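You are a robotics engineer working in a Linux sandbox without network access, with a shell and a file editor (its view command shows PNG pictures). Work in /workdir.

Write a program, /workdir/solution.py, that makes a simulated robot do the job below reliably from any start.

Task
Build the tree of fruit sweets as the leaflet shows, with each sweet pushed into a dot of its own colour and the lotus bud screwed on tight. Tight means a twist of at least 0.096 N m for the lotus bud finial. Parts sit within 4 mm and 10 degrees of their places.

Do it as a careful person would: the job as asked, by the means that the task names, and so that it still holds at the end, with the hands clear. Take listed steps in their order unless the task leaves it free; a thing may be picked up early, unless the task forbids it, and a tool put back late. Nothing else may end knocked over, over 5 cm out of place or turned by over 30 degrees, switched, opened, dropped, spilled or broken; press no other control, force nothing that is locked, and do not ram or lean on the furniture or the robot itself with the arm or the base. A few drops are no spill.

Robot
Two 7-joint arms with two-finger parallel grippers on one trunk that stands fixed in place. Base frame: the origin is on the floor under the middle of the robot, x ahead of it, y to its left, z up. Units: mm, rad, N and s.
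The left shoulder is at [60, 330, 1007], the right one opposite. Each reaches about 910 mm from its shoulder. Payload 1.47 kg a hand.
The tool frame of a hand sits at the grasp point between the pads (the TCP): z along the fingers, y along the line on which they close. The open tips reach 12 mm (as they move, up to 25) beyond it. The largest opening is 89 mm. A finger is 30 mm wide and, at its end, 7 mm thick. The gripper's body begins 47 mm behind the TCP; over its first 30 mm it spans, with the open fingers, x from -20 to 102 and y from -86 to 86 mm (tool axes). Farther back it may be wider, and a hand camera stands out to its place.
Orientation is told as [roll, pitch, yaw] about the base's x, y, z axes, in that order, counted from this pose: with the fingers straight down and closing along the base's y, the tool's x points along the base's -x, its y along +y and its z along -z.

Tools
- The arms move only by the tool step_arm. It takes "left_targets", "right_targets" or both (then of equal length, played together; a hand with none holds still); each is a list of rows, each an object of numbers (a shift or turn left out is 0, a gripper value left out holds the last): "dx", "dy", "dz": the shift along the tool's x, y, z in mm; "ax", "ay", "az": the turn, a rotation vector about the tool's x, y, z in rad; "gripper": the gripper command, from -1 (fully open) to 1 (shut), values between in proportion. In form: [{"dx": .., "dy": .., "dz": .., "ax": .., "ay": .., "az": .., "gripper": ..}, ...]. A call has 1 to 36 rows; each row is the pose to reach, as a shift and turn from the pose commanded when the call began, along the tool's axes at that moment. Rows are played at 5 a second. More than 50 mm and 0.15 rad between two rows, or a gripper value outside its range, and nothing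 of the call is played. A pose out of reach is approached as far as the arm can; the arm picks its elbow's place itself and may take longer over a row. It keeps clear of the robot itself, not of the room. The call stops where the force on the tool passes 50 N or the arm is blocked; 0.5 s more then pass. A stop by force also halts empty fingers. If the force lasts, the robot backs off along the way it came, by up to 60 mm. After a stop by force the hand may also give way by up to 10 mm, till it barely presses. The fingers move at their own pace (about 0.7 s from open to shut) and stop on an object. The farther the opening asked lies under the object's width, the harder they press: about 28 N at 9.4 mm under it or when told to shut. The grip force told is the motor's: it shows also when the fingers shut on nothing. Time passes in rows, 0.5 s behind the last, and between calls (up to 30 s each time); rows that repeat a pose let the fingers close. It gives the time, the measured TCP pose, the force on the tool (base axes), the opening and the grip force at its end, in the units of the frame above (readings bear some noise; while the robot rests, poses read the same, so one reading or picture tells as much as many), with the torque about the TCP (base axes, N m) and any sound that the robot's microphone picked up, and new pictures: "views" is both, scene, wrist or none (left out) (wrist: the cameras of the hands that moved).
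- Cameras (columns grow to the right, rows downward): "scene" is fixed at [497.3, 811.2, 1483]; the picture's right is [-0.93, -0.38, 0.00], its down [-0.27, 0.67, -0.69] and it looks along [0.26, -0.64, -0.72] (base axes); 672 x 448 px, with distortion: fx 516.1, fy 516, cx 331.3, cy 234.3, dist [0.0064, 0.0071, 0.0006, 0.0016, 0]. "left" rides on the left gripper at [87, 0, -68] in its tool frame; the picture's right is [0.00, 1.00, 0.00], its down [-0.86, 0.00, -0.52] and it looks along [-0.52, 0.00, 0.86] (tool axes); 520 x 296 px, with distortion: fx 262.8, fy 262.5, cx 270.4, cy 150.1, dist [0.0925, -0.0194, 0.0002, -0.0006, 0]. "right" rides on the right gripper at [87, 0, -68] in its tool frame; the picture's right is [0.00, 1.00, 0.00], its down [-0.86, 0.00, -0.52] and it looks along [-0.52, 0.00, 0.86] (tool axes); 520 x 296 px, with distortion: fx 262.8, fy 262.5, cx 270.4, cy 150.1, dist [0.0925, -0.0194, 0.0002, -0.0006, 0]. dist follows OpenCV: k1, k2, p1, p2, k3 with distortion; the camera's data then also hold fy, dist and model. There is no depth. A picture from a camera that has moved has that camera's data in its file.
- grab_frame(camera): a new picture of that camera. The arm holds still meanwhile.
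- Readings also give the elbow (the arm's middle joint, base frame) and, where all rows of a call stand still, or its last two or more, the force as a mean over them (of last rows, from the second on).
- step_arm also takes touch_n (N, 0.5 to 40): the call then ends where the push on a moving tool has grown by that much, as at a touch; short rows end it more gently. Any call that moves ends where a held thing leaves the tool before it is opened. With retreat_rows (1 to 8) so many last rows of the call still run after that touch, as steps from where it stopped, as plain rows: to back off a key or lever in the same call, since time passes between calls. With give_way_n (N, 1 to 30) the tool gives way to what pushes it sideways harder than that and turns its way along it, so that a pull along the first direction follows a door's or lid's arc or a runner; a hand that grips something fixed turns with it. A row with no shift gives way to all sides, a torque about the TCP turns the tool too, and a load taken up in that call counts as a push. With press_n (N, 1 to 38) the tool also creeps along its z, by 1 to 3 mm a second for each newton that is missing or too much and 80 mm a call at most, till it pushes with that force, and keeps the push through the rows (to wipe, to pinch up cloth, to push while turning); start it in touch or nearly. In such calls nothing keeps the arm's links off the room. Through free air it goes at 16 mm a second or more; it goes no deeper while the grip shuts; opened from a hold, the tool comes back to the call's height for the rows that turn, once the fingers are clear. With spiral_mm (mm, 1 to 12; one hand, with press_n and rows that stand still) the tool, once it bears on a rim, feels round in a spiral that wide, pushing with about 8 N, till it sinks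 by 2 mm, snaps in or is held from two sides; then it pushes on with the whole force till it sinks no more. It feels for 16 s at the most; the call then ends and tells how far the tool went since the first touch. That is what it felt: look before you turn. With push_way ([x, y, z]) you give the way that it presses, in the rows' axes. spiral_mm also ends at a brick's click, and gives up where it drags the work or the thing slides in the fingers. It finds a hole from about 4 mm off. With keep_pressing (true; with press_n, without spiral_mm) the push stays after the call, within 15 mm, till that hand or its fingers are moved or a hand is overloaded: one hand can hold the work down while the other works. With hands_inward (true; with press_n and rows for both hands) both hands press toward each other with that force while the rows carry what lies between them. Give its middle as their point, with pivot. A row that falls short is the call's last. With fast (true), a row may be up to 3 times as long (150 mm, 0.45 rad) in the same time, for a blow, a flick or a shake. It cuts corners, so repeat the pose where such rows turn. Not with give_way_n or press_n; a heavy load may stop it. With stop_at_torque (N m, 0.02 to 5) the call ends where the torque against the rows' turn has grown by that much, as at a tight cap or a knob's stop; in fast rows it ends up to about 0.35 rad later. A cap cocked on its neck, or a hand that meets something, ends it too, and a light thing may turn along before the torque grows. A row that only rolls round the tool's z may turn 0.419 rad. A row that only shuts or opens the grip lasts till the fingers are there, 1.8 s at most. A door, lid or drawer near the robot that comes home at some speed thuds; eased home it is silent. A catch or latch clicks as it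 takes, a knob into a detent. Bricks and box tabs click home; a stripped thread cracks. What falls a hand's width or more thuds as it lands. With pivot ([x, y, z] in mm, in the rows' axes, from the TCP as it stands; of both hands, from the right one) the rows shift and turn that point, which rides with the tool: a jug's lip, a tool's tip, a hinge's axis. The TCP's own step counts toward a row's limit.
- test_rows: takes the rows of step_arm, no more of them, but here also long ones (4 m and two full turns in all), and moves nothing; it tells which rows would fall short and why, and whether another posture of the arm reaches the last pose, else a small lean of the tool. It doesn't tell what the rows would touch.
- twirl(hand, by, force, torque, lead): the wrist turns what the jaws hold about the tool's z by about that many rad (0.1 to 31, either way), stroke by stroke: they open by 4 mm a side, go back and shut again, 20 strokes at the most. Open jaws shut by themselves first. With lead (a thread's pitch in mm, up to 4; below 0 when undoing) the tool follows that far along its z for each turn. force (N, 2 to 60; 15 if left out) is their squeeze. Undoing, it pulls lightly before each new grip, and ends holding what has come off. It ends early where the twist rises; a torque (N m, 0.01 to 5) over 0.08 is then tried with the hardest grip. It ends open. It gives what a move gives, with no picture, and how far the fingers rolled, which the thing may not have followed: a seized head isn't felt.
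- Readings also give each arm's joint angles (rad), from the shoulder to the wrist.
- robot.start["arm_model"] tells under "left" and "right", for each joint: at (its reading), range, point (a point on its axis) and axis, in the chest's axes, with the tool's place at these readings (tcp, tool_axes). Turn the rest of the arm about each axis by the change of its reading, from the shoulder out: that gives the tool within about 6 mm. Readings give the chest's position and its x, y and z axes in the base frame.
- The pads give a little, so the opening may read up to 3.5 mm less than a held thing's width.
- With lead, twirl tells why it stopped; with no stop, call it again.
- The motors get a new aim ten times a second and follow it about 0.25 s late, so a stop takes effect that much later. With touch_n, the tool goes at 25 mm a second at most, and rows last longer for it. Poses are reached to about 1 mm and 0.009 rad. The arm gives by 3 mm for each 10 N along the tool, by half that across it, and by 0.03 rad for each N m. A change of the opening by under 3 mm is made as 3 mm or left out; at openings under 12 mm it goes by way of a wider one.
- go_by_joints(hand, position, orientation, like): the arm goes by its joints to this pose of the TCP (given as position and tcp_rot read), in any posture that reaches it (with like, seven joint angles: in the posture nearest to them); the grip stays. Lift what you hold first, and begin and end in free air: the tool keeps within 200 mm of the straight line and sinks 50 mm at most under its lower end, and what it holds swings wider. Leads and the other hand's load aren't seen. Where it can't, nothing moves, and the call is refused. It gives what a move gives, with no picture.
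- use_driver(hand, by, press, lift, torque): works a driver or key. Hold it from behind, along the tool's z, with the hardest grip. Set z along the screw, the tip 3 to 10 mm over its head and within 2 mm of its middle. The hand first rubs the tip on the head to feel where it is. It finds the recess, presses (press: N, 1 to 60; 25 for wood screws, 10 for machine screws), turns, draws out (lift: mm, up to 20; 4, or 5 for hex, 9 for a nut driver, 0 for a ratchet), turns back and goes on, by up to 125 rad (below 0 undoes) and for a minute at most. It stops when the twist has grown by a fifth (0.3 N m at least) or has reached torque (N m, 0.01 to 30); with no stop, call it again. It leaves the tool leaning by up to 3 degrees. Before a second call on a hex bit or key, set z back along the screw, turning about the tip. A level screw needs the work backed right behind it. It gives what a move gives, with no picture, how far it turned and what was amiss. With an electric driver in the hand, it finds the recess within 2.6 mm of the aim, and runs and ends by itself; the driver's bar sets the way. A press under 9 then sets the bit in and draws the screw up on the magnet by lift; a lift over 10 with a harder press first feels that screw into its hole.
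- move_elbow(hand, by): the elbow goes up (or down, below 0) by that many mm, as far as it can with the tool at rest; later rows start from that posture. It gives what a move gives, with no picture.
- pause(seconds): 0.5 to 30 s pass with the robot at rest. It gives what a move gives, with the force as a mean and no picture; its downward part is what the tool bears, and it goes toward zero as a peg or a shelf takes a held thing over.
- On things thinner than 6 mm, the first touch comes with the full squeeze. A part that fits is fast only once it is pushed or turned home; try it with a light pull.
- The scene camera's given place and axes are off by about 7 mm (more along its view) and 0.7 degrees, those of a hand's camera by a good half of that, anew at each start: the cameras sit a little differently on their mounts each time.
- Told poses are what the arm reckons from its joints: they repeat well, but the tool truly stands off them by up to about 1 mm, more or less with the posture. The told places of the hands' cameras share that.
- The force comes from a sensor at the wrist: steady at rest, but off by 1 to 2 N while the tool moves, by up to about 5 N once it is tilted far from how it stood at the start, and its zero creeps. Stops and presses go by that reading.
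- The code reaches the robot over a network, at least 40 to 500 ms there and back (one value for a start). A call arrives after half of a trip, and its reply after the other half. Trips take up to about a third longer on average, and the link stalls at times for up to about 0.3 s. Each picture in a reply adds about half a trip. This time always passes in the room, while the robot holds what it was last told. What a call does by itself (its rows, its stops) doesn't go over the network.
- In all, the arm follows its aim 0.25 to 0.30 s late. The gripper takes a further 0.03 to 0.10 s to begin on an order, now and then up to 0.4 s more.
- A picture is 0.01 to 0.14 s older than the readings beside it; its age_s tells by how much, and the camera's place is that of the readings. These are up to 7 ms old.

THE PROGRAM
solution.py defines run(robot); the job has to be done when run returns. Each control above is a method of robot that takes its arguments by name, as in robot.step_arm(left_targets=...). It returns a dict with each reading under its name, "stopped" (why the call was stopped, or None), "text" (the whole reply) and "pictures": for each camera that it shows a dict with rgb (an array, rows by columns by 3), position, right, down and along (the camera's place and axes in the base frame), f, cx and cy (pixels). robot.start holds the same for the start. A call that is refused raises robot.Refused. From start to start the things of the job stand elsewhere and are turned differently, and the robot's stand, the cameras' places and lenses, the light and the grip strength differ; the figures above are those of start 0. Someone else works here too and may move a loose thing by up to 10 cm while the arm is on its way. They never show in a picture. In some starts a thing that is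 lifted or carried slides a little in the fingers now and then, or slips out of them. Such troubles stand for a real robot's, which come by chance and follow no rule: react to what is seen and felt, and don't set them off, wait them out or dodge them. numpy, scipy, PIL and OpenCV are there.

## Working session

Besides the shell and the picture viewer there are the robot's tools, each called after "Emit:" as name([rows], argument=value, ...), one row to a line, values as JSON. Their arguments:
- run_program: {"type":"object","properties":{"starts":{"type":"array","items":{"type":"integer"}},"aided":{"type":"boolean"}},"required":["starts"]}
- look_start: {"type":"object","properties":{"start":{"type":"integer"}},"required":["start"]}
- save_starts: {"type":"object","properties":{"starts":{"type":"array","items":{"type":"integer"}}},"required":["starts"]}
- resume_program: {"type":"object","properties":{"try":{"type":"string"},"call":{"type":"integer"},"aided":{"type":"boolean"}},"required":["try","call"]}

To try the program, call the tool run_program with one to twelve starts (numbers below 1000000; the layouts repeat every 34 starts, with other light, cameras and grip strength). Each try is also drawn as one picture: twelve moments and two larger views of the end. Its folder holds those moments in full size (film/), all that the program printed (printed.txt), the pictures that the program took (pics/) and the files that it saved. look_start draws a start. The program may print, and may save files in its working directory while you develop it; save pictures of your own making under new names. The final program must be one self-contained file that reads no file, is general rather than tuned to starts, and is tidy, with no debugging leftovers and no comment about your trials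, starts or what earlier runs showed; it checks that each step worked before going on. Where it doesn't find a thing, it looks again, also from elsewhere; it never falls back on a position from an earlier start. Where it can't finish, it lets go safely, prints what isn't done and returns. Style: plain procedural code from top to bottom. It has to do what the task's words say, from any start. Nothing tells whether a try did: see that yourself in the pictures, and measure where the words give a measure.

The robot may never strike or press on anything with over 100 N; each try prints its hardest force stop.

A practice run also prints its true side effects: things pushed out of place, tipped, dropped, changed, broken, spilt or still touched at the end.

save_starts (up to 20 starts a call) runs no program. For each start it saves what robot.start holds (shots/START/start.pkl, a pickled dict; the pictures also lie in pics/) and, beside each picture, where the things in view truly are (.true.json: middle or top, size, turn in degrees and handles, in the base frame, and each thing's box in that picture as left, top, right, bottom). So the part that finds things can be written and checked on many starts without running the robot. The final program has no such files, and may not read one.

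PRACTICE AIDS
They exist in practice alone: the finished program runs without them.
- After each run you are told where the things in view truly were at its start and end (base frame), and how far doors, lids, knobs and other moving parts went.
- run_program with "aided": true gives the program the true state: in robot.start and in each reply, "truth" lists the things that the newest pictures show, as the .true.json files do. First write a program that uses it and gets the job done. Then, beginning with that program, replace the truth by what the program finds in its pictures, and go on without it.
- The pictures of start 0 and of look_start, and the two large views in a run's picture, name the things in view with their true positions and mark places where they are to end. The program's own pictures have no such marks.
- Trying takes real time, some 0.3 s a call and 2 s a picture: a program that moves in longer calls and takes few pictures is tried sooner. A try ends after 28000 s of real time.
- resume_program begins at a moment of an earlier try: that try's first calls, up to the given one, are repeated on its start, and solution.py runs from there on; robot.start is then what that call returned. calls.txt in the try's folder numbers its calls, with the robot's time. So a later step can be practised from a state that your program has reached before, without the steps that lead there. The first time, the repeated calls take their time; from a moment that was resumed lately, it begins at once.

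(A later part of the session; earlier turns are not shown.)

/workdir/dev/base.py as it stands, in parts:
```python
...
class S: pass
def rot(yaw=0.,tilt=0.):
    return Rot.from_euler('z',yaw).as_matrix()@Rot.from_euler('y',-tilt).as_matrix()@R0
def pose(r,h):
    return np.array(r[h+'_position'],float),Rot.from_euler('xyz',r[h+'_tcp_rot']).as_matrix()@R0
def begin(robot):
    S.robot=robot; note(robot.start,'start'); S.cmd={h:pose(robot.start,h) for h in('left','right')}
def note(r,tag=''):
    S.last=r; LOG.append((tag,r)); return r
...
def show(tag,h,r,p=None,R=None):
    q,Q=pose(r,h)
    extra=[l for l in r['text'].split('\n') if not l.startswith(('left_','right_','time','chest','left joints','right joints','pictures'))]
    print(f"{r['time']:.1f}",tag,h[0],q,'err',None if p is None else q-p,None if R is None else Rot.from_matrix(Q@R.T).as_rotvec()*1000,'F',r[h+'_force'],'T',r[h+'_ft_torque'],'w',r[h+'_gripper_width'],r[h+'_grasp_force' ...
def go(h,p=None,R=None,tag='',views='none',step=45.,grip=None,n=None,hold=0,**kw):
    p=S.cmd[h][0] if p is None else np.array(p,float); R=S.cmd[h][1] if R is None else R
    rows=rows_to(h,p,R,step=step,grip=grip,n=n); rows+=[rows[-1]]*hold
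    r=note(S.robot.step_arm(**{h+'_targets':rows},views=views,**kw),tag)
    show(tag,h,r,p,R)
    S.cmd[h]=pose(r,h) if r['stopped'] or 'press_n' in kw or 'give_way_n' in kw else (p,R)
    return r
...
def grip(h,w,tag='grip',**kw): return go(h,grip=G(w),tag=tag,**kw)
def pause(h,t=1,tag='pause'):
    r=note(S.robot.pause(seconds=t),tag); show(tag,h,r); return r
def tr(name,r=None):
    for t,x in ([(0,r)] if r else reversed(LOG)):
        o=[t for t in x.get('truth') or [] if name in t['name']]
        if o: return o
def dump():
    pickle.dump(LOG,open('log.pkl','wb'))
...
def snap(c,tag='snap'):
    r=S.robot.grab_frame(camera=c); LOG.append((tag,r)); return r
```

Emit:
resume_program(try="007_start0", call=182, aided=true)

```text
start 0: the program ran to its end; ended at 384 s after 21 calls; force stops 0; side effects: none; picture: runs/008_start0/film.png
truly, at the start (base frame, mm): gold pedestal middle [762.0, 177.0, 752.0], turned -78.0 degrees; large leaf tier middle [779.0, 398.0, 756.0], turned -90.0 degrees; mango sweet middle [623.0, -17.0, 751.0], turned -88.0 degrees; chilli sweet middle [668.0, -60.0, 754.0], turned -88.0 degrees; mango sweet middle [581.0, -107.0, 751.0], turned -88.0 degrees; chilli sweet middle [625.0, -105.0, 754.0], turned -88.0 degrees; mango sweet middle [579.0, -19.0, 751.0], turned -88.0 degrees; chilli sweet middle [671.0, -148.0, 754.0], turned -88.0 degrees; medium leaf tier middle [808.0, -13.0, 757.0], turned -101.0 degrees; orange sweet middle [622.0, 27.0, 746.0], turned -88.0 degrees; mangosteen sweet middle [667.0, -16.0, 747.0], turned -88.0 degrees; orange sweet middle [627.0, -149.0, 746.0], turned -88.0 degrees; mangosteen sweet middle [580.0, -63.0, 747.0], turned -88.0 degrees; orange sweet middle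 [666.0, 28.0, 746.0], turned -88.0 degrees; mangosteen sweet middle [583.0, -151.0, 747.0], turned -88.0 degrees; small leaf tier middle [589.0, 361.0, 756.0], turned -95.0 degrees
truly, at the end (base frame, mm): gold pedestal middle [606.0, 175.0, 752.0], turned -79.0 degrees; large leaf tier middle [607.0, 175.0, 808.0], turned -79.0 degrees; mango sweet middle [580.0, 97.0, 797.0], turned -66.0 degrees; chilli sweet middle [634.0, 253.0, 799.0], turned -57.0 degrees; mango sweet middle [581.0, -107.0, 751.0], turned -88.0 degrees; mango sweet middle [688.0, 191.0, 796.0], turned -71.0 degrees; medium leaf tier middle [607.0, 175.0, 868.0], turned -82.0 degrees; mangosteen sweet middle [580.0, -63.0, 747.0], turned -88.0 degrees; orange sweet middle [666.0, 28.0, 746.0], turned -88.0 degrees; mangosteen sweet middle [583.0, -151.0, 747.0], turned -88.0 degrees; small leaf tier middle [607.0, 175.0, 928.0], turned -84.0 degrees; lotus bud finial middle [607.0, 175.0, 978.0], turned 28.0 degrees; drying block middle [624.0, -61.0, 731.0], turned -88.0 degrees
'fingers rolled: 6.283', 'strokes: 3']
time: 328.4
left_position: [606.8, 175.3, 991.4]
left_tcp_rot: [-0.005, 0.002, 0.75]
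left_force: [0.3, 0.5, 0.1]
left_mean force: [0.27, 0.46, 0.16]
left_ft_torque: [-0.07, 0.04, 0.01]
left_gripper_width: 41.6
left_grasp_force: 0.0
left_joint angles: [0.161, 0.321, 0.136, 1.562, -0.042, 1.258, -2.089]
left_elbow: [199.0, 300.1, 1268.9]
right_position: [559.0, 80.5, 988.9]
right_tcp_rot: [-0.006, -0.501, 0.904]
right_force: [-0.3, 0.4, -0.1]
right_mean force: [-0.2, 0.38, -0.07]
right_ft_torque: [-0.03, -0.04, -0.02]
right_gripper_width: 70.0
right_grasp_force: 0.0
right_joint angles: [-0.244, 0.478, 1.04, 1.806, -0.504, 0.623, -3.06]
right_elbow: [224.9, -323.8, 1254.9]
chest position: [0.2, -0.1, 1007.0]
chest axes: [[1.0, 0.0, 0.0], [0.0, 1.0, 0.0], [0.0, 0.0, 1.0]]
fingers rolled: 6.283
strokes: 3
[{'name': 'lotus bud finial', 'centre': [607.0, 175.0, 980.0], 'size': [29.0, 29.0, 48.0], 'yaw': 26.0, 'tilt': 0, 'foot_top_z': [956.0, 1004.0]}] [{'name': 'small leaf tier', 'centre': [607.0, 175.0, 928.0], 'size': [100.0, 100.0, 72.0], 'yaw': -84.0, 'tilt': 0, 'foot_top_z': [892.0, 964.0]}] [{'name': 'gold pedestal', 'centre': [606.0, 175.0, 752.0], 'size': [134.0, 134.0, 65.0], 'yaw': -79.0, 'tilt': 0, 'foot_top_z': [720.0, 785.0]}]
356.0 twirl l [605.8 174.5 990.3] err None None F [0.1, 0.4, -0.1] T [-0.07, 0.01, 0.01] w 41.6 0.0 ['fingers rolled: 6.283', 'strokes: 3']
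[-0.001, 0.005, 0.752]
[{'name': 'lotus bud finial', 'centre': [607.0, 175.0, 979.0], 'size': [29.0, 29.0, 48.0], 'yaw': 27.0, 'tilt': 0, 'foot_top_z': [955.0, 1003.0]}] [{'name': 'small leaf tier', 'centre': [607.0, 175.0, 928.0], 'size': [100.0, 100.0, 72.0], 'yaw': -84.0, 'tilt': 0, 'foot_top_z': [892.0, 964.0]}] [{'name': 'gold pedestal', 'centre': [606.0, 175.0, 752.0], 'size': [134.0, 134.0, 65.0], 'yaw': -79.0, 'tilt': 0, 'foot_top_z': [720.0, 785.0]}]
383.8 twirl l [607.1 174.7 989.8] err None None F [0.0, 0.4, -0.2] T [-0.06, -0.01, 0.01] w 41.6 0.1 ['fingers rolled: 6.283', 'strokes: 3']
[0.009, 0.012, 0.756]
[{'name': 'lotus bud finial', 'centre': [607.0, 175.0, 978.0], 'size': [29.0, 29.0, 48.0], 'yaw': 28.0, 'tilt': 0, 'foot_top_z': [954.0, 1002.0]}] [{'name': 'small leaf tier', 'centre': [607.0, 175.0, 928.0], 'size': [100.0, 100.0, 72.0], 'yaw': -84.0, 'tilt': 0, 'foot_top_z': [892.0, 964.0]}] [{'name': 'gold pedestal', 'centre': [606.0, 175.0, 752.0], 'size': [134.0, 134.0, 65.0], 'yaw': -79.0, 'tilt': 0, 'foot_top_z': [720.0, 785.0]}]
```

```bash
cd /workdir; d=$(ls -d runs/* | tail -1); echo $d; cat $d/printed.txt | cut -c1-600; ls $d/pics/*.png | xargs -n1 basename | tr '\n' ' '; tail -1 $d/calls.txt
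```

```text
runs/008_start0
[{'name': 'lotus bud finial', 'centre': [607.0, 175.0, 982.0], 'size': [29.0, 29.0, 48.0], 'yaw': -60.0, 'tilt': 0, 'foot_top_z': [958.0, 1006.0]}]
[0.764, 0.374, -0.599, 1.548, 0.215, 1.283, 0.14]
280.6  l [607.3 175.1 993.8] err [0.1 0.  0. ] [0. 0. 0.] F [-1.0, 0.2, 5.0] T [0.03, 0.05, 0.01] w 28.8 27.7 []
282.3 turn l [606.9 175.5 993.7] err None None F [-0.5, 0.2, 2.7] T [-0.06, -0.03, 0.02] w 28.8 28.0 []
[0.0, 0.005, 2.545]
283.9 turn l [607.  175.2 993.6] err None None F [0.2, 0.4, 2.5] T [-0.08, 0.04, 0.0] w 28.8 27.4 []
[-0.002, 0.002, 1.942]
285.6 turn l [606.8 175.3 993.5] err None None F [0.1, 0.2, 2.4] T [-0.04, 0.02, 0.0] w 28.8 27.4 []
[-0.002, 0.004, 1.344]
287.7 turn l [606.8 175.4 993.4] err None None F [0.0, 0.4, 0.6] T [-0.05, -0.05, -0.01] w 28.8 28.1 []
[0.0, 0.0, 0.743]
288.8 grip l [606.8 175.3 992.3] err [ 0.  -0.1 -1.1] [-1.35  1.47 -0.  ] F [-0.2, 0.2, 0.0] T [-0.03, -0.03, 0.01] w 42.5 0.1 []
[{'name': 'lotus bud finial', 'centre': [607.0, 175.0, 982.0], 'size': [29.0, 29.0, 48.0], 'yaw': 162.0, 'tilt': 0, 'foot_top_z': [958.0, 1006.0]}]
293.4  l [607.  174.9 993.7] err [ 0.2 -0.5  0.3] [-2.   -2.    1.59] F [-0.2, 0.3, 0.0] T [-0.04, -0.04, 0.01] w 42.5 0.0 []
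294.8 grip l [607.  175.2 992.7] err [ 0.2 -0.2 -0.7] [-2.   -0.    0.41] F [0.1, 0.5, 0.0] T [-0.03, -0.01, 0.01] w 28.1 28.0 []
296.5 turn l [607.2 175.3 992.6] err None None F [-0.5, 0.9, 3.2] T [-0.08, 0.08, 0.02] w 28.1 27.7 []
[0.004, 0.002, 2.538]
298.1 turn l [607.1 174.8 992.5] err None None F [-0.2, 0.7, 3.1] T [-0.04, 0.06, 0.03] w 28.1 28.6 []
[0.0, 0.0, 1.934]
299.8 turn l [606.8 175.3 992.4] err None None F [-0.4, 0.6, 3.2] T [-0.05, 0.1, -0.01] w 28.1 28.2 []
[0.0, 0.002, 1.335]
301.5 turn l [606.9 175.5 992.3] err None None F [-0.2, 0.3, 2.4] T [-0.04, 0.09, 0.01] w 28.1 27.9 []
[0.0, 0.0, 0.735]
[{'name': 'lotus bud finial', 'centre': [607.0, 175.0, 981.0], 'size': [29.0, 29.0, 48.0], 'yaw': 25.0, 'tilt': 0, 'foot_top_z': [957.0, 1006.0]}]
328.4 twirl l [606.8 175.3 991.4] err None None F [0.3, 0.5, 0.1] T [-0.07, 0.04, 0.01] w 41.6 0.0 ['fingers rolled: 6.283', 'strokes: 3']
time: 328.4
left_position: [606.8, 175.3, 991.4]
left_tcp_rot: [-0.005, 0.002, 0.75]
left_force: [0.3, 0.5, 0.1]
left_mean force: [0.27, 0.46, 0.16]
left_ft_torque: [-0.07, 0.04, 0.01]
left_gripper_width: 41.6
left_grasp_force: 0.0
left_joint angles: [0.161, 0.321, 0.136, 1.562, -0.042, 1.258, -2.089]
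left_elbow: [199.0, 300.1, 1268.9]
right_position: [559.0, 80.5, 988.9]
right_tcp_rot: [-0.006, -0.501, 0.904]
right_force: [-0.3, 0.4, -0.1]
right_mean force: [-0.2, 0.38, -0.07]
right_ft_torque: [-0.03, -0.04, -0.02]
right_gripper_width: 70.0
right_grasp_force: 0.0
right_joint angles: [-0.244, 0.478, 1.04, 1.806, -0.504, 0.623, -3.06]
right_elbow: [224.9, -323.8, 1254.9]
chest position: [0.2, -0.1, 1007.0]
chest axes: [[1.0, 0.0, 0.0], [0.0, 1.0, 0.0], [0.0, 0.0, 1.0]]
fingers rolled: 6.283
strokes: 3
[{'name': 'lotus bud finial', 'centre': [607.0, 175.0, 980.0], 'size': [29.0, 29.0, 48.0], 'yaw': 26.0, 'tilt': 0, 'foot_top_z': [956.0, 1004.0]}] [{'name': 'small leaf tier', 'centre': [607.0, 175.0, 928.0], 'size': [100.0, 100.0, 72.0], 'yaw': -84.0, 'tilt': 0, 'foot_top_z': [892.0, 964.0]}] [{'name': 'gold pedestal', 'centre': [606.0, 175.0, 752.0], 'size': [134.0, 134.0, 65.0], 'yaw': -79.0, 'tilt': 0, 'foot_top_z': [720.0, 785.0]}]
356.0 twirl l [605.8 174.5 990.3] err None None F [0.1, 0.4, -0.1] T [-0.07, 0.01, 0.01] w 41.6 0.0 ['fingers rolled: 6.283', 'strokes: 3']
[-0.001, 0.005, 0.752]
[{'name': 'lotus bud finial', 'centre': [607.0, 175.0, 979.0], 'size': [29.0, 29.0, 48.0], 'yaw': 27.0, 'tilt': 0, 'foot_top_z': [955.0, 1003.0]}] [{'name': 'small leaf tier', 'centre': [607.0, 175.0, 928.0], 'size': [100.0, 100.0, 72.0], 'yaw': -84.0, 'tilt': 0, 'foot_top_z': [892.0, 964.0]}] [{'name': 'gold pedestal', 'centre': [606.0, 175.0, 752.0], 'size': [134.0, 134.0, 65.0], 'yaw': -79.0, 'tilt': 0, 'foot_top_z': [720.0, 785.0]}]
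383.8 twirl l [607.1 174.7 989.8] err None None F [0.0, 0.4, -0.2] T [-0.06, -0.01, 0.01] w 41.6 0.1 ['fingers rolled: 6.283', 'strokes: 3']
[0.009, 0.012, 0.756]
[{'name': 'lotus bud finial', 'centre': [607.0, 175.0, 978.0], 'size': [29.0, 29.0, 48.0], 'yaw': 28.0, 'tilt': 0, 'foot_top_z': [954.0, 1002.0]}] [{'name': 'small leaf tier', 'centre': [607.0, 175.0, 928.0], 'size': [100.0, 100.0, 72.0], 'yaw': -84.0, 'tilt': 0, 'foot_top_z': [892.0, 964.0]}] [{'name': 'gold pedestal', 'centre': [606.0, 175.0, 752.0], 'size': [134.0, 134.0, 65.0], 'yaw': -79.0, 'tilt': 0, 'foot_top_z': [720.0, 785.0]}]
220_right.png 221_right.png 229_right.png 236_right.png 239_right.png 242_right.png 245_right.png 203 383.9 s grab_frame
```

View /workdir/v/a.png

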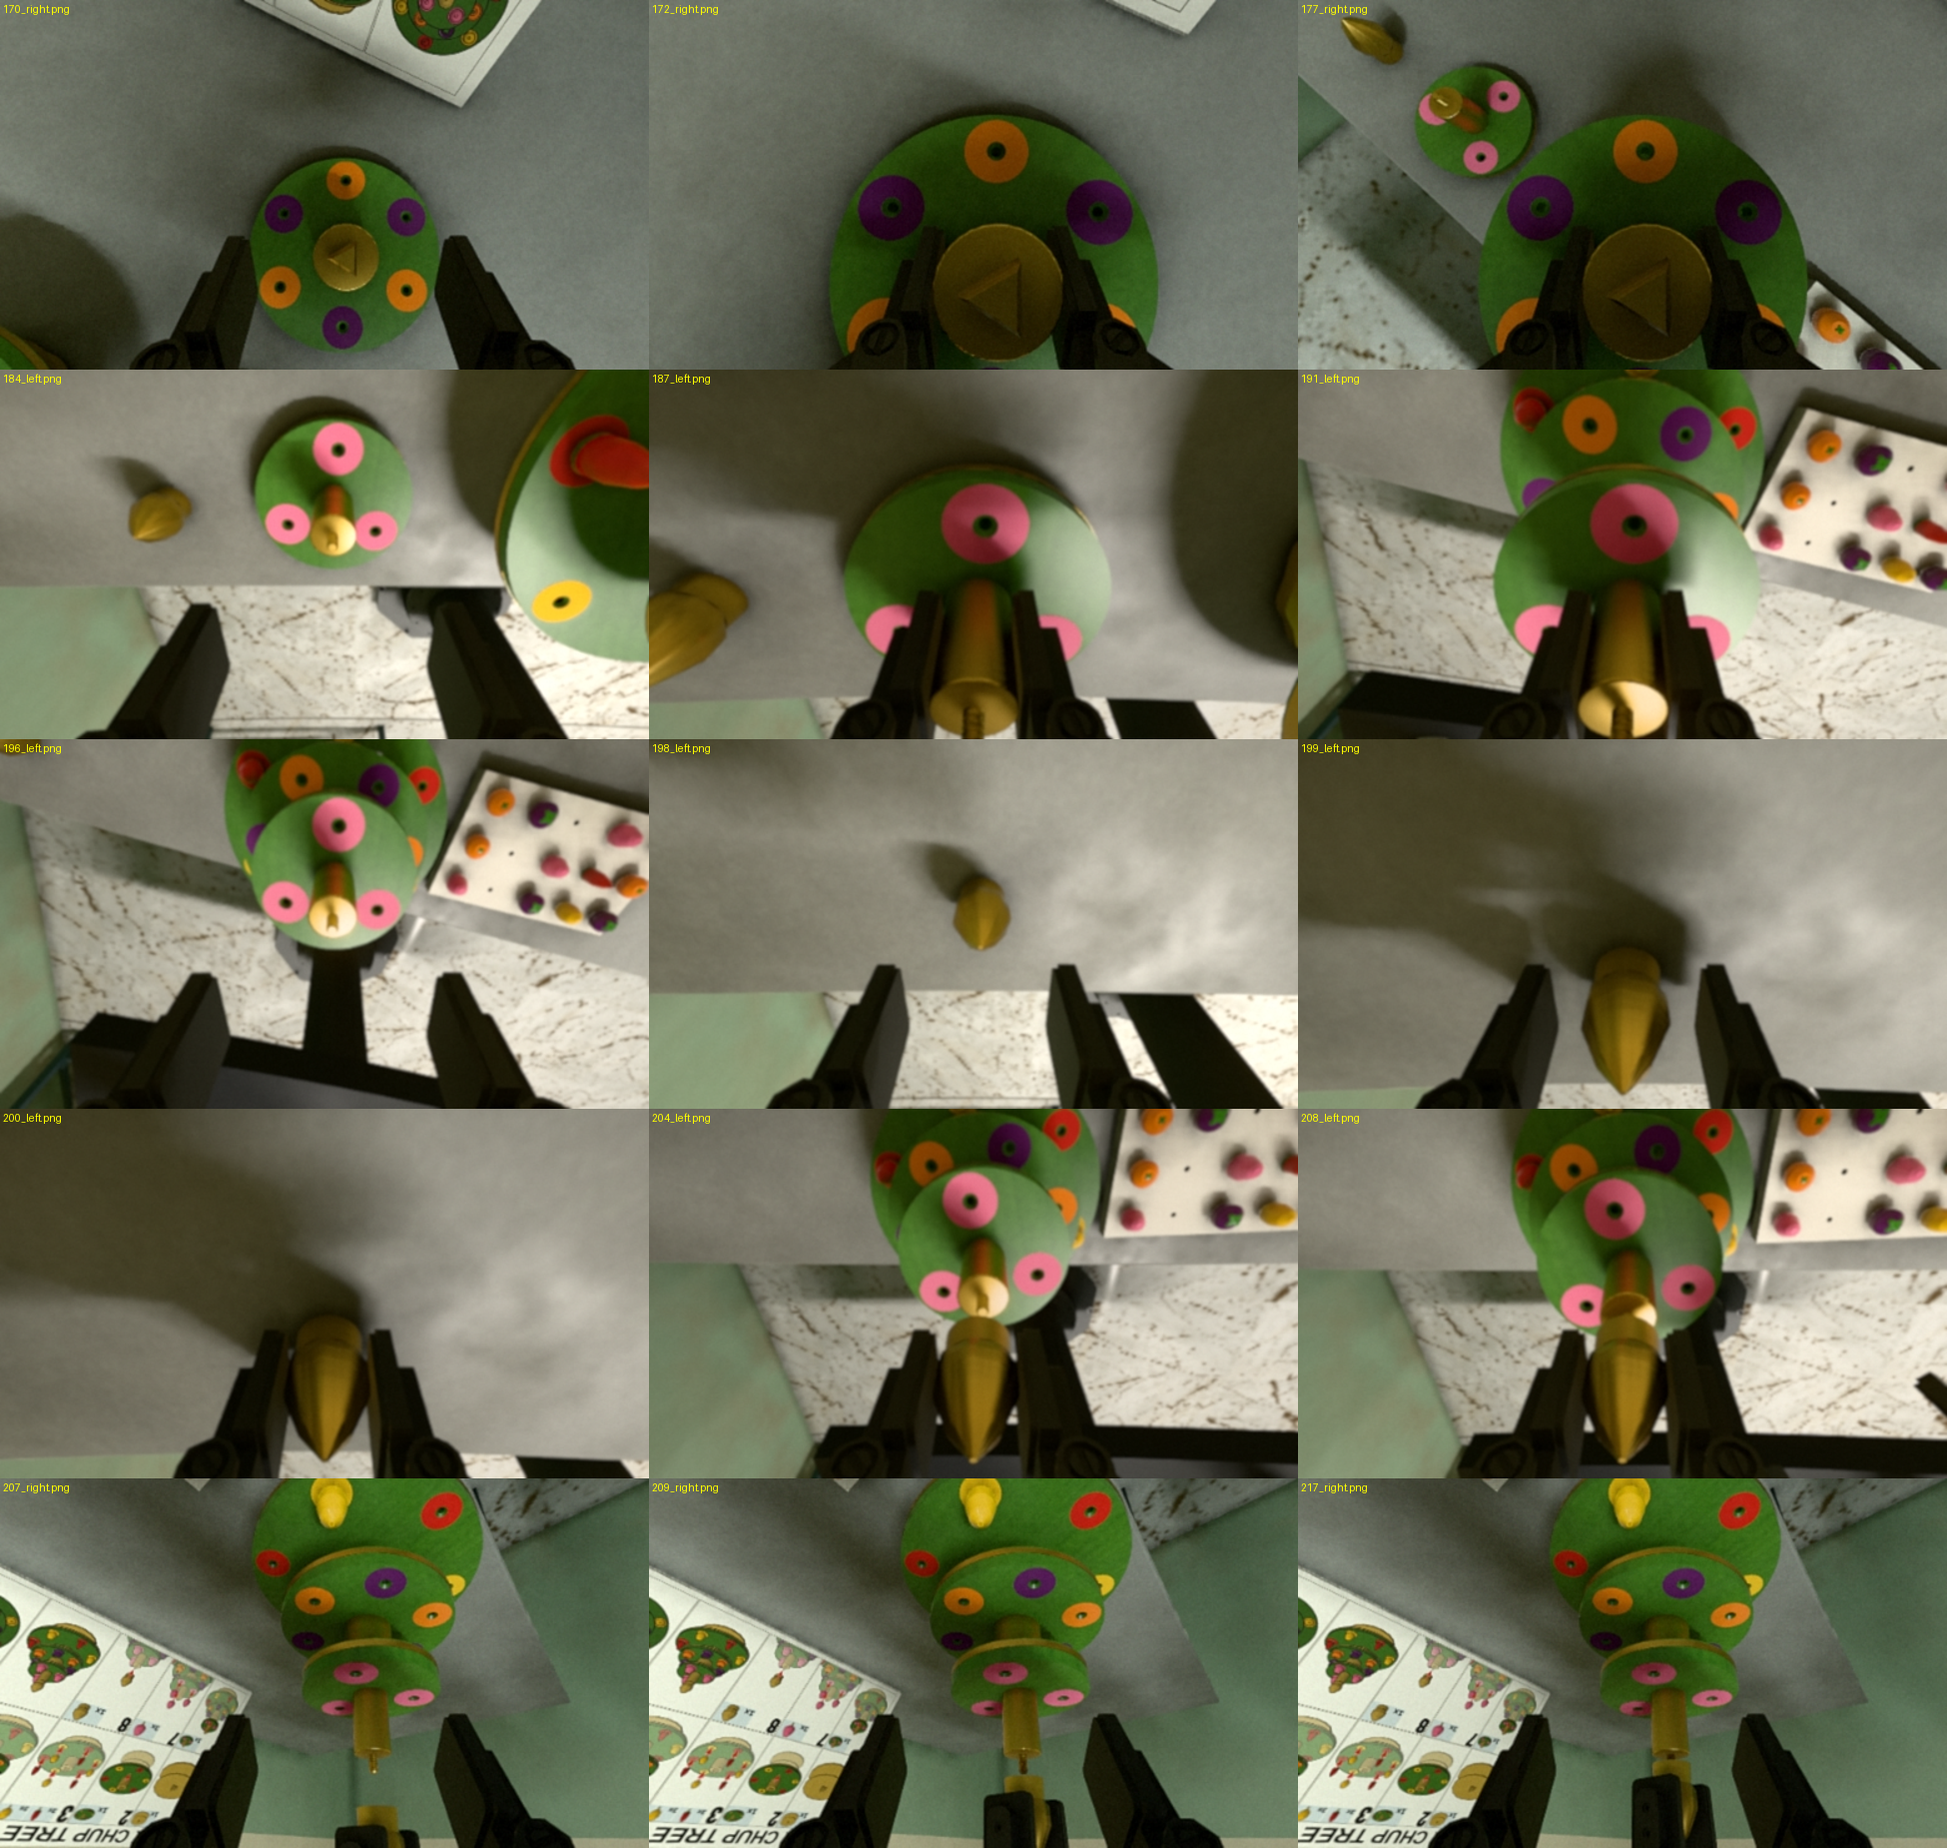

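```bash
cd /workdir; cat > dev/e6.py <<'EOF'
def run(robot):
    begin(robot)
    try:
        L='left'
        t0=time.time(); print(time.ctime())
        for i in range(2):
            r=note(robot.twirl(hand=L,by=14,lead=1.0,torque=.14,force=20)); show('twirl',L,r); print(r['text'][-400:], r['left_tcp_rot'],time.time()-t0)
            snap('right'); print(tr('bud'),tr('small'),tr('medium'),tr('large'),tr('pedestal'),time.time()-t0)
            if r['stopped'] or r['fingers rolled']<13.9: break
        S.cmd[L]=pose(r,L)
        y=r['left_tcp_rot'][2]
        grip(L,0); pause(L)
        for i in range(1,12):
            go(L,None,rot(y-.03*i),'tw',hold=4); print(S.last.get('left_mean force'))
            if S.last['left_ft_torque'][2]>.2: break
        snap('right'); print(tr('bud'),tr('small'),tr('medium'),tr('large'),tr('pedestal'),time.time()-t0)
        print(time.ctime())
    finally: dump()
EOF
cat dev/base.py dev/e6.py > solution.py
```

```text
(no output)
```

Emit:
resume_program(try="008_start0", call=203, aided=true)

```text
start 0: the program ran to its end; ended at 464 s after 10 calls; force stops 0; side effects: chup bud is still touched; picture: runs/009_start0/film.png
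truly, at the start (base frame, mm): gold pedestal middle [762.0, 177.0, 752.0], turned -78.0 degrees; large leaf tier middle [779.0, 398.0, 756.0], turned -90.0 degrees; mango sweet middle [623.0, -17.0, 751.0], turned -88.0 degrees; chilli sweet middle [668.0, -60.0, 754.0], turned -88.0 degrees; mango sweet middle [581.0, -107.0, 751.0], turned -88.0 degrees; chilli sweet middle [625.0, -105.0, 754.0], turned -88.0 degrees; mango sweet middle [579.0, -19.0, 751.0], turned -88.0 degrees; chilli sweet middle [671.0, -148.0, 754.0], turned -88.0 degrees; medium leaf tier middle [808.0, -13.0, 757.0], turned -101.0 degrees; orange sweet middle [622.0, 27.0, 746.0], turned -88.0 degrees; mangosteen sweet middle [667.0, -16.0, 747.0], turned -88.0 degrees; orange sweet middle [627.0, -149.0, 746.0], turned -88.0 degrees; mangosteen sweet middle [580.0, -63.0, 747.0], turned -88.0 degrees; orange sweet middle [666.0, 28.0, 746.0], turned -88.0 degrees; mangosteen sweet middle [583.0, -151.0, 747.0], turned -88.0 degrees; small leaf tier middle [589.0, 361.0, 756.0], turned -95.0 degrees
truly, at the end (base frame, mm): gold pedestal middle [606.0, 175.0, 752.0], turned -79.0 degrees; large leaf tier middle [606.0, 175.0, 808.0], turned -82.0 degrees; mango sweet middle [576.0, 99.0, 797.0], turned -69.0 degrees; chilli sweet middle [637.0, 251.0, 799.0], turned -60.0 degrees; mango sweet middle [581.0, -107.0, 751.0], turned -88.0 degrees; chilli sweet middle [625.0, -105.0, 754.0], turned -88.0 degrees; mango sweet middle [688.0, 187.0, 796.0], turned -74.0 degrees; chilli sweet middle [671.0, -148.0, 754.0], turned -88.0 degrees; medium leaf tier middle [607.0, 175.0, 869.0], turned -85.0 degrees; orange sweet middle [622.0, 27.0, 746.0], turned -88.0 degrees; mangosteen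 sweet middle [667.0, -16.0, 747.0], turned -88.0 degrees; mangosteen sweet middle [580.0, -63.0, 747.0], turned -88.0 degrees; orange sweet middle [666.0, 28.0, 746.0], turned -88.0 degrees; mangosteen sweet middle [583.0, -151.0, 747.0], turned -88.0 degrees; small leaf tier middle [607.0, 175.0, 928.0], turned -88.0 degrees; rose apple sweet middle [669.0, -104.0, 749.0], turned -88.0 degrees
.04, -0.03, 0.01] w 41.9 0.1 ['fingers rolled: 0.017', 'strokes: 2', 'stopped: the twist at the wrist rose to the torque asked for']
.15, -0.16]
right_ft_torque: [-0.01, 0.02, 0.02]
right_gripper_width: 70.0
right_grasp_force: 0.1
right_joint angles: [-0.244, 0.478, 1.042, 1.806, -0.504, 0.623, -3.06]
right_elbow: [225.0, -323.9, 1254.9]
chest position: [0.2, -0.1, 1007.0]
chest axes: [[1.0, 0.0, 0.0], [0.0, 1.0, 0.0], [0.0, 0.0, 1.0]]
fingers rolled: 0.017
strokes: 2
stopped: the twist at the wrist rose to the torque asked for [0.024, -0.021, 2.253] 304.5553410053253
None [{'name': 'small leaf tier', 'centre': [606.0, 175.0, 928.0], 'size': [100.0, 100.0, 72.0], 'yaw': -85.0, 'tilt': 0, 'foot_top_z': [892.0, 964.0]}] [{'name': 'medium leaf tier', 'centre': [606.0, 175.0, 868.0], 'size': [140.0, 140.0, 73.0], 'yaw': -84.0, 'tilt': 0, 'foot_top_z': [832.0, 905.0]}] [{'name': 'large leaf tier', 'centre': [606.0, 175.0, 808.0], 'size': [200.0, 200.0, 73.0], 'yaw': -82.0, 'tilt': 0, 'foot_top_z': [772.0, 845.0]}] [{'name': 'gold pedestal', 'centre': [606.0, 175.0, 752.0], 'size': [134.0, 134.0, 65.0], 'yaw': -79.0, 'tilt': 0, 'foot_top_z': [720.0, 785.0]}] 305.7306966781616
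456.7 grip l [607.1 175.  990.5] err [0.  0.1 0. ] [0. 0. 0.] F [-0.1, 0.2, -0.1] T [-0.05, -0.01, 0.01] w 28.1 27.4 []
458.3 pause l [607.1 175.  990.5] err None None F [-0.1, 0.1, -0.1] T [-0.04, -0.02, 0.0] w 28.1 27.8 []
460.0 tw l [606.  174.6 990.7] err [-1.1 -0.3  0.2] [-1.87  7.38  1.01] F [-1.7, -0.6, 0.5] T [-0.12, 0.19, 0.02] w 28.1 28.3 []
[-1.58, -0.47, 0.53]
461.7 tw l [606.4 174.7 990.7] err [-0.7 -0.2  0.2] [-0.5   5.81  8.01] F [-1.8, -1.1, 0.3] T [-0.1, 0.2, 0.11] w 28.1 27.7 []
[-1.73, -1.1, 0.31]
463.4 tw l [606.9 175.  990.8] err [-0.2  0.1  0.3] [-0.03  3.61 10.  ] F [-1.6, -1.0, 0.2] T [-0.14, 0.17, 0.23] w 28.1 28.1 []
[-1.59, -1.07, 0.27]
None [{'name': 'small leaf tier', 'centre': [607.0, 175.0, 928.0], 'size': [100.0, 100.0, 72.0], 'yaw': -88.0, 'tilt': 0, 'foot_top_z': [892.0, 964.0]}] [{'name': 'medium leaf tier', 'centre': [607.0, 175.0, 869.0], 'size': [140.0, 140.0, 73.0], 'yaw': -85.0, 'tilt': 0, 'foot_top_z': [832.0, 906.0]}] [{'name': 'large leaf tier', 'centre': [606.0, 175.0, 808.0], 'size': [200.0, 200.0, 73.0], 'yaw': -82.0, 'tilt': 0, 'foot_top_z': [772.0, 845.0]}] [{'name': 'gold pedestal', 'centre': [606.0, 175.0, 752.0], 'size': [134.0, 134.0, 65.0], 'yaw': -79.0, 'tilt': 0, 'foot_top_z': [720.0, 785.0]}] 357.5959599018097
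Mon Dec 28 07:46:45 2026
```

```bash
cd /workdir; d=$(ls -d runs/* | tail -1); echo $d; cat $d/printed.txt | cut -c1-900; ls $d/pics/*.png | xargs -n1 basename | tr '\n' ' '; tail -1 $d/calls.txt
```

```text
runs/009_start0
Mon Dec 28 07:40:48 2026
442.9 twirl l [607.3 174.8 990.4] err None None F [0.0, 0.1, 0.0] T [-0.02, -0.01, 0.0] w 41.9 0.1 ['fingers rolled: 13.998', 'strokes: 6']
904]
right_force: [0.1, 0.2, -0.2]
right_mean force: [0.03, 0.17, -0.13]
right_ft_torque: [0.01, 0.01, 0.02]
right_gripper_width: 70.0
right_grasp_force: 0.0
right_joint angles: [-0.244, 0.478, 1.042, 1.806, -0.504, 0.623, -3.06]
right_elbow: [225.0, -323.9, 1254.9]
chest position: [0.2, -0.1, 1007.0]
chest axes: [[1.0, 0.0, 0.0], [0.0, 1.0, 0.0], [0.0, 0.0, 1.0]]
fingers rolled: 13.998
strokes: 6 [0.023, -0.024, 2.459] 252.9075779914856
None [{'name': 'small leaf tier', 'centre': [606.0, 175.0, 928.0], 'size': [100.0, 100.0, 72.0], 'yaw': -87.0, 'tilt': 0, 'foot_top_z': [892.0, 964.0]}] [{'name': 'medium leaf tier', 'centre': [606.0, 175.0, 868.0], 'size': [140.0, 140.0, 73.0], 'yaw': -85.0, 'tilt': 0, 'foot_top_z': [832.0, 905.0]}] [{'name': 'large leaf tier', 'centre': [606.0, 175.0, 808.0], 'size': [200.0, 200.0, 73.0], 'yaw': -82.0, 'tilt': 0, 'foot_top_z': [772.0, 845.0]}] [{'name': 'gold pedestal', 'centre': [606.0, 175.0, 752.0], 'size': [134.0, 134.0, 65.0], 'yaw': -79.0, 'tilt': 0, 'foot_top_z': [720.0, 785.0]}] 255.16126227378845
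455.4 twirl l [607.1 174.9 990.5] err None None F [-0.1, 0.3, -0.1] T [-0.04, -0.03, 0.01] w 41.9 0.1 ['fingers rolled: 0.017', 'strokes: 2', 'stopped: the twist at the wrist rose to the torque asked for']
.15, -0.16]
right_ft_torque: [-0.01, 0.02, 0.02]
right_gripper_width: 70.0
right_grasp_force: 0.1
right_joint angles: [-0.244, 0.478, 1.042, 1.806, -0.504, 0.623, -3.06]
right_elbow: [225.0, -323.9, 1254.9]
chest position: [0.2, -0.1, 1007.0]
chest axes: [[1.0, 0.0, 0.0], [0.0, 1.0, 0.0], [0.0, 0.0, 1.0]]
fingers rolled: 0.017
strokes: 2
stopped: the twist at the wrist rose to the torque asked for [0.024, -0.021, 2.253] 304.5553410053253
None [{'name': 'small leaf tier', 'centre': [606.0, 175.0, 928.0], 'size': [100.0, 100.0, 72.0], 'yaw': -85.0, 'tilt': 0, 'foot_top_z': [892.0, 964.0]}] [{'name': 'medium leaf tier', 'centre': [606.0, 175.0, 868.0], 'size': [140.0, 140.0, 73.0], 'yaw': -84.0, 'tilt': 0, 'foot_top_z': [832.0, 905.0]}] [{'name': 'large leaf tier', 'centre': [606.0, 175.0, 808.0], 'size': [200.0, 200.0, 73.0], 'yaw': -82.0, 'tilt': 0, 'foot_top_z': [772.0, 845.0]}] [{'name': 'gold pedestal', 'centre': [606.0, 175.0, 752.0], 'size': [134.0, 134.0, 65.0], 'yaw': -79.0, 'tilt': 0, 'foot_top_z': [720.0, 785.0]}] 305.7306966781616
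456.7 grip l [607.1 175.  990.5] err [0.  0.1 0. ] [0. 0. 0.] F [-0.1, 0.2, -0.1] T [-0.05, -0.01, 0.01] w 28.1 27.4 []
458.3 pause l [607.1 175.  990.5] err None None F [-0.1, 0.1, -0.1] T [-0.04, -0.02, 0.0] w 28.1 27.8 []
460.0 tw l [606.  174.6 990.7] err [-1.1 -0.3  0.2] [-1.87  7.38  1.01] F [-1.7, -0.6, 0.5] T [-0.12, 0.19, 0.02] w 28.1 28.3 []
[-1.58, -0.47, 0.53]
461.7 tw l [606.4 174.7 990.7] err [-0.7 -0.2  0.2] [-0.5   5.81  8.01] F [-1.8, -1.1, 0.3] T [-0.1, 0.2, 0.11] w 28.1 27.7 []
[-1.73, -1.1, 0.31]
463.4 tw l [606.9 175.  990.8] err [-0.2  0.1  0.3] [-0.03  3.61 10.  ] F [-1.6, -1.0, 0.2] T [-0.14, 0.17, 0.23] w 28.1 28.1 []
[-1.59, -1.07, 0.27]
None [{'name': 'small leaf tier', 'centre': [607.0, 175.0, 928.0], 'size': [100.0, 100.0, 72.0], 'yaw': -88.0, 'tilt': 0, 'foot_top_z': [892.0, 964.0]}] [{'name': 'medium leaf tier', 'centre': [607.0, 175.0, 869.0], 'size': [140.0, 140.0, 73.0], 'yaw': -85.0, 'tilt': 0, 'foot_top_z': [832.0, 906.0]}] [{'name': 'large leaf tier', 'centre': [606.0, 175.0, 808.0], 'size': [200.0, 200.0, 73.0], 'yaw': -82.0, 'tilt': 0, 'foot_top_z': [772.0, 845.0]}] [{'name': 'gold pedestal', 'centre': [606.0, 175.0, 752.0], 'size': [134.0, 134.0, 65.0], 'yaw': -79.0, 'tilt': 0, 'foot_top_z': [720.0, 785.0]}] 357.5959599018097
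Mon Dec 28 07:46:45 2026
247_right.png 250_right.png 252_right.png 258_right.png 213 463.6 s grab_frame
```

```bash
cd /workdir; ls; ls dev; cat dev/base.py; cat dev/cam.py
```

```text
dev
pics
runs
shots
solution.py
start0
v
base.py
cam.py
corr0.npy
e1.py
e2.py
e3.py
e4.py
e5.py
e6.py
m1.py
m2.py
mont.py
import numpy as np, cv2, pickle, os, time
from scipy.spatial.transform import Rotation as Rot
np.set_printoptions(suppress=True,precision=2,linewidth=200)
R0=np.diag([-1.,1,-1])
LOG=[]
PI=np.pi
class S: pass
def rot(yaw=0.,tilt=0.):
    return Rot.from_euler('z',yaw).as_matrix()@Rot.from_euler('y',-tilt).as_matrix()@R0
def pose(r,h):
    return np.array(r[h+'_position'],float),Rot.from_euler('xyz',r[h+'_tcp_rot']).as_matrix()@R0
def begin(robot):
    S.robot=robot; note(robot.start,'start'); S.cmd={h:pose(robot.start,h) for h in('left','right')}
def note(r,tag=''):
    S.last=r; LOG.append((tag,r)); return r
def rows_to(h,p,R,step=45.,turn=0.14,grip=None,n=None):
    p0,Ra=S.cmd[h]
    d=Ra.T@(np.array(p,float)-p0); w=Rot.from_matrix(Ra.T@R).as_rotvec()
    n=n or max(1,int(np.ceil(max(np.linalg.norm(d)/step,np.linalg.norm(w)/turn))))
    rows=[]
    for i in range(1,n+1):
        a=d*i/n;b=w*i/n
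        row=dict(dx=a[0],dy=a[1],dz=a[2],ax=b[0],ay=b[1],az=b[2])
        row={k:float(v) for k,v in row.items()}
        if grip is not None: row['gripper']=float(grip)
        rows.append(row)
    return rows
def show(tag,h,r,p=None,R=None):
    q,Q=pose(r,h)
    extra=[l for l in r['text'].split('\n') if not l.startswith(('left_','right_','time','chest','left joints','right joints','pictures'))]
    print(f"{r['time']:.1f}",tag,h[0],q,'err',None if p is None else q-p,None if R is None else Rot.from_matrix(Q@R.T).as_rotvec()*1000,'F',r[h+'_force'],'T',r[h+'_ft_torque'],'w',r[h+'_gripper_width'],r[h+'_grasp_force'],[e[:200] for e in extra if not e.startswith('truth')])
def go(h,p=None,R=None,tag='',views='none',step=45.,grip=None,n=None,hold=0,**kw):
    p=S.cmd[h][0] if p is None else np.array(p,float); R=S.cmd[h][1] if R is None else R
    rows=rows_to(h,p,R,step=step,grip=grip,n=n); rows+=[rows[-1]]*hold
    r=note(S.robot.step_arm(**{h+'_targets':rows},views=views,**kw),tag)
    show(tag,h,r,p,R)
    S.cmd[h]=pose(r,h) if r['stopped'] or 'press_n' in kw or 'give_way_n' in kw else (p,R)
    return r
def by(h,d,**kw): return go(h,S.cmd[h][0]+d,**kw)
def G(w): return 1-2*w/89.
def grip(h,w,tag='grip',**kw): return go(h,grip=G(w),tag=tag,**kw)
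def pause(h,t=1,tag='pause'):
    r=note(S.robot.pause(seconds=t),tag); show(tag,h,r); return r
def tr(name,r=None):
    for t,x in ([(0,r)] if r else reversed(LOG)):
        o=[t for t in x.get('truth') or [] if name in t['name']]
        if o: return o
def dump():
    pickle.dump(LOG,open('log.pkl','wb'))
def near(name,p):
    o=tr(name)
    t=min(o,key=lambda t:np.linalg.norm(np.array(t['centre'])-p)); return t['name'],t['centre'],t['yaw'],t['tilt'],t['foot_top_z']
def snap(c,tag='snap'):
    r=S.robot.grab_frame(camera=c); LOG.append((tag,r)); return r
import numpy as np, cv2, pickle
from scipy.spatial.transform import Rotation as Rot
from scipy.optimize import least_squares
def cam(pic,corr=np.zeros(6)):
    A=np.array([pic['right'],pic['down'],pic['along']],float).T
    U,_,V=np.linalg.svd(A);A=U@V
    return dict(p=np.array(pic['position'])+A@corr[:3],A=A@Rot.from_rotvec(corr[3:]).as_matrix(),K=np.array([[pic['f'],0,pic['cx']],[0,pic['fy'],pic['cy']],[0,0,1]]),d=np.array(pic['dist'],float))
def proj(c,P):
    q=(np.asarray(P,float)-c['p'])@c['A']
    x=q[...,0]/q[...,2];y=q[...,1]/q[...,2];r2=x*x+y*y;k1,k2,p1,p2,k3=c['d']
    g=1+k1*r2+k2*r2*r2+k3*r2**3
    return np.stack([c['K'][0,0]*(x*g+2*p1*x*y+p2*(r2+2*x*x))+c['K'][0,2],c['K'][1,1]*(y*g+p1*(r2+2*y*y)+2*p2*x*y)+c['K'][1,2]],-1)
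def rays(c,uv):
    n=cv2.undistortPointsIter(np.asarray(uv,float).reshape(-1,1,2),c['K'],c['d'],None,None,(3,30,1e-9)).reshape(-1,2)
    return np.c_[n,np.ones(len(n))]@c['A'].T
def onz(c,uv,z):
    d=rays(c,uv);return c['p']+d*((z-c['p'][2])/d[:,2])[:,None]
def onx(c,uv,x):
    d=rays(c,uv);return c['p']+d*((x-c['p'][0])/d[:,0])[:,None]
```

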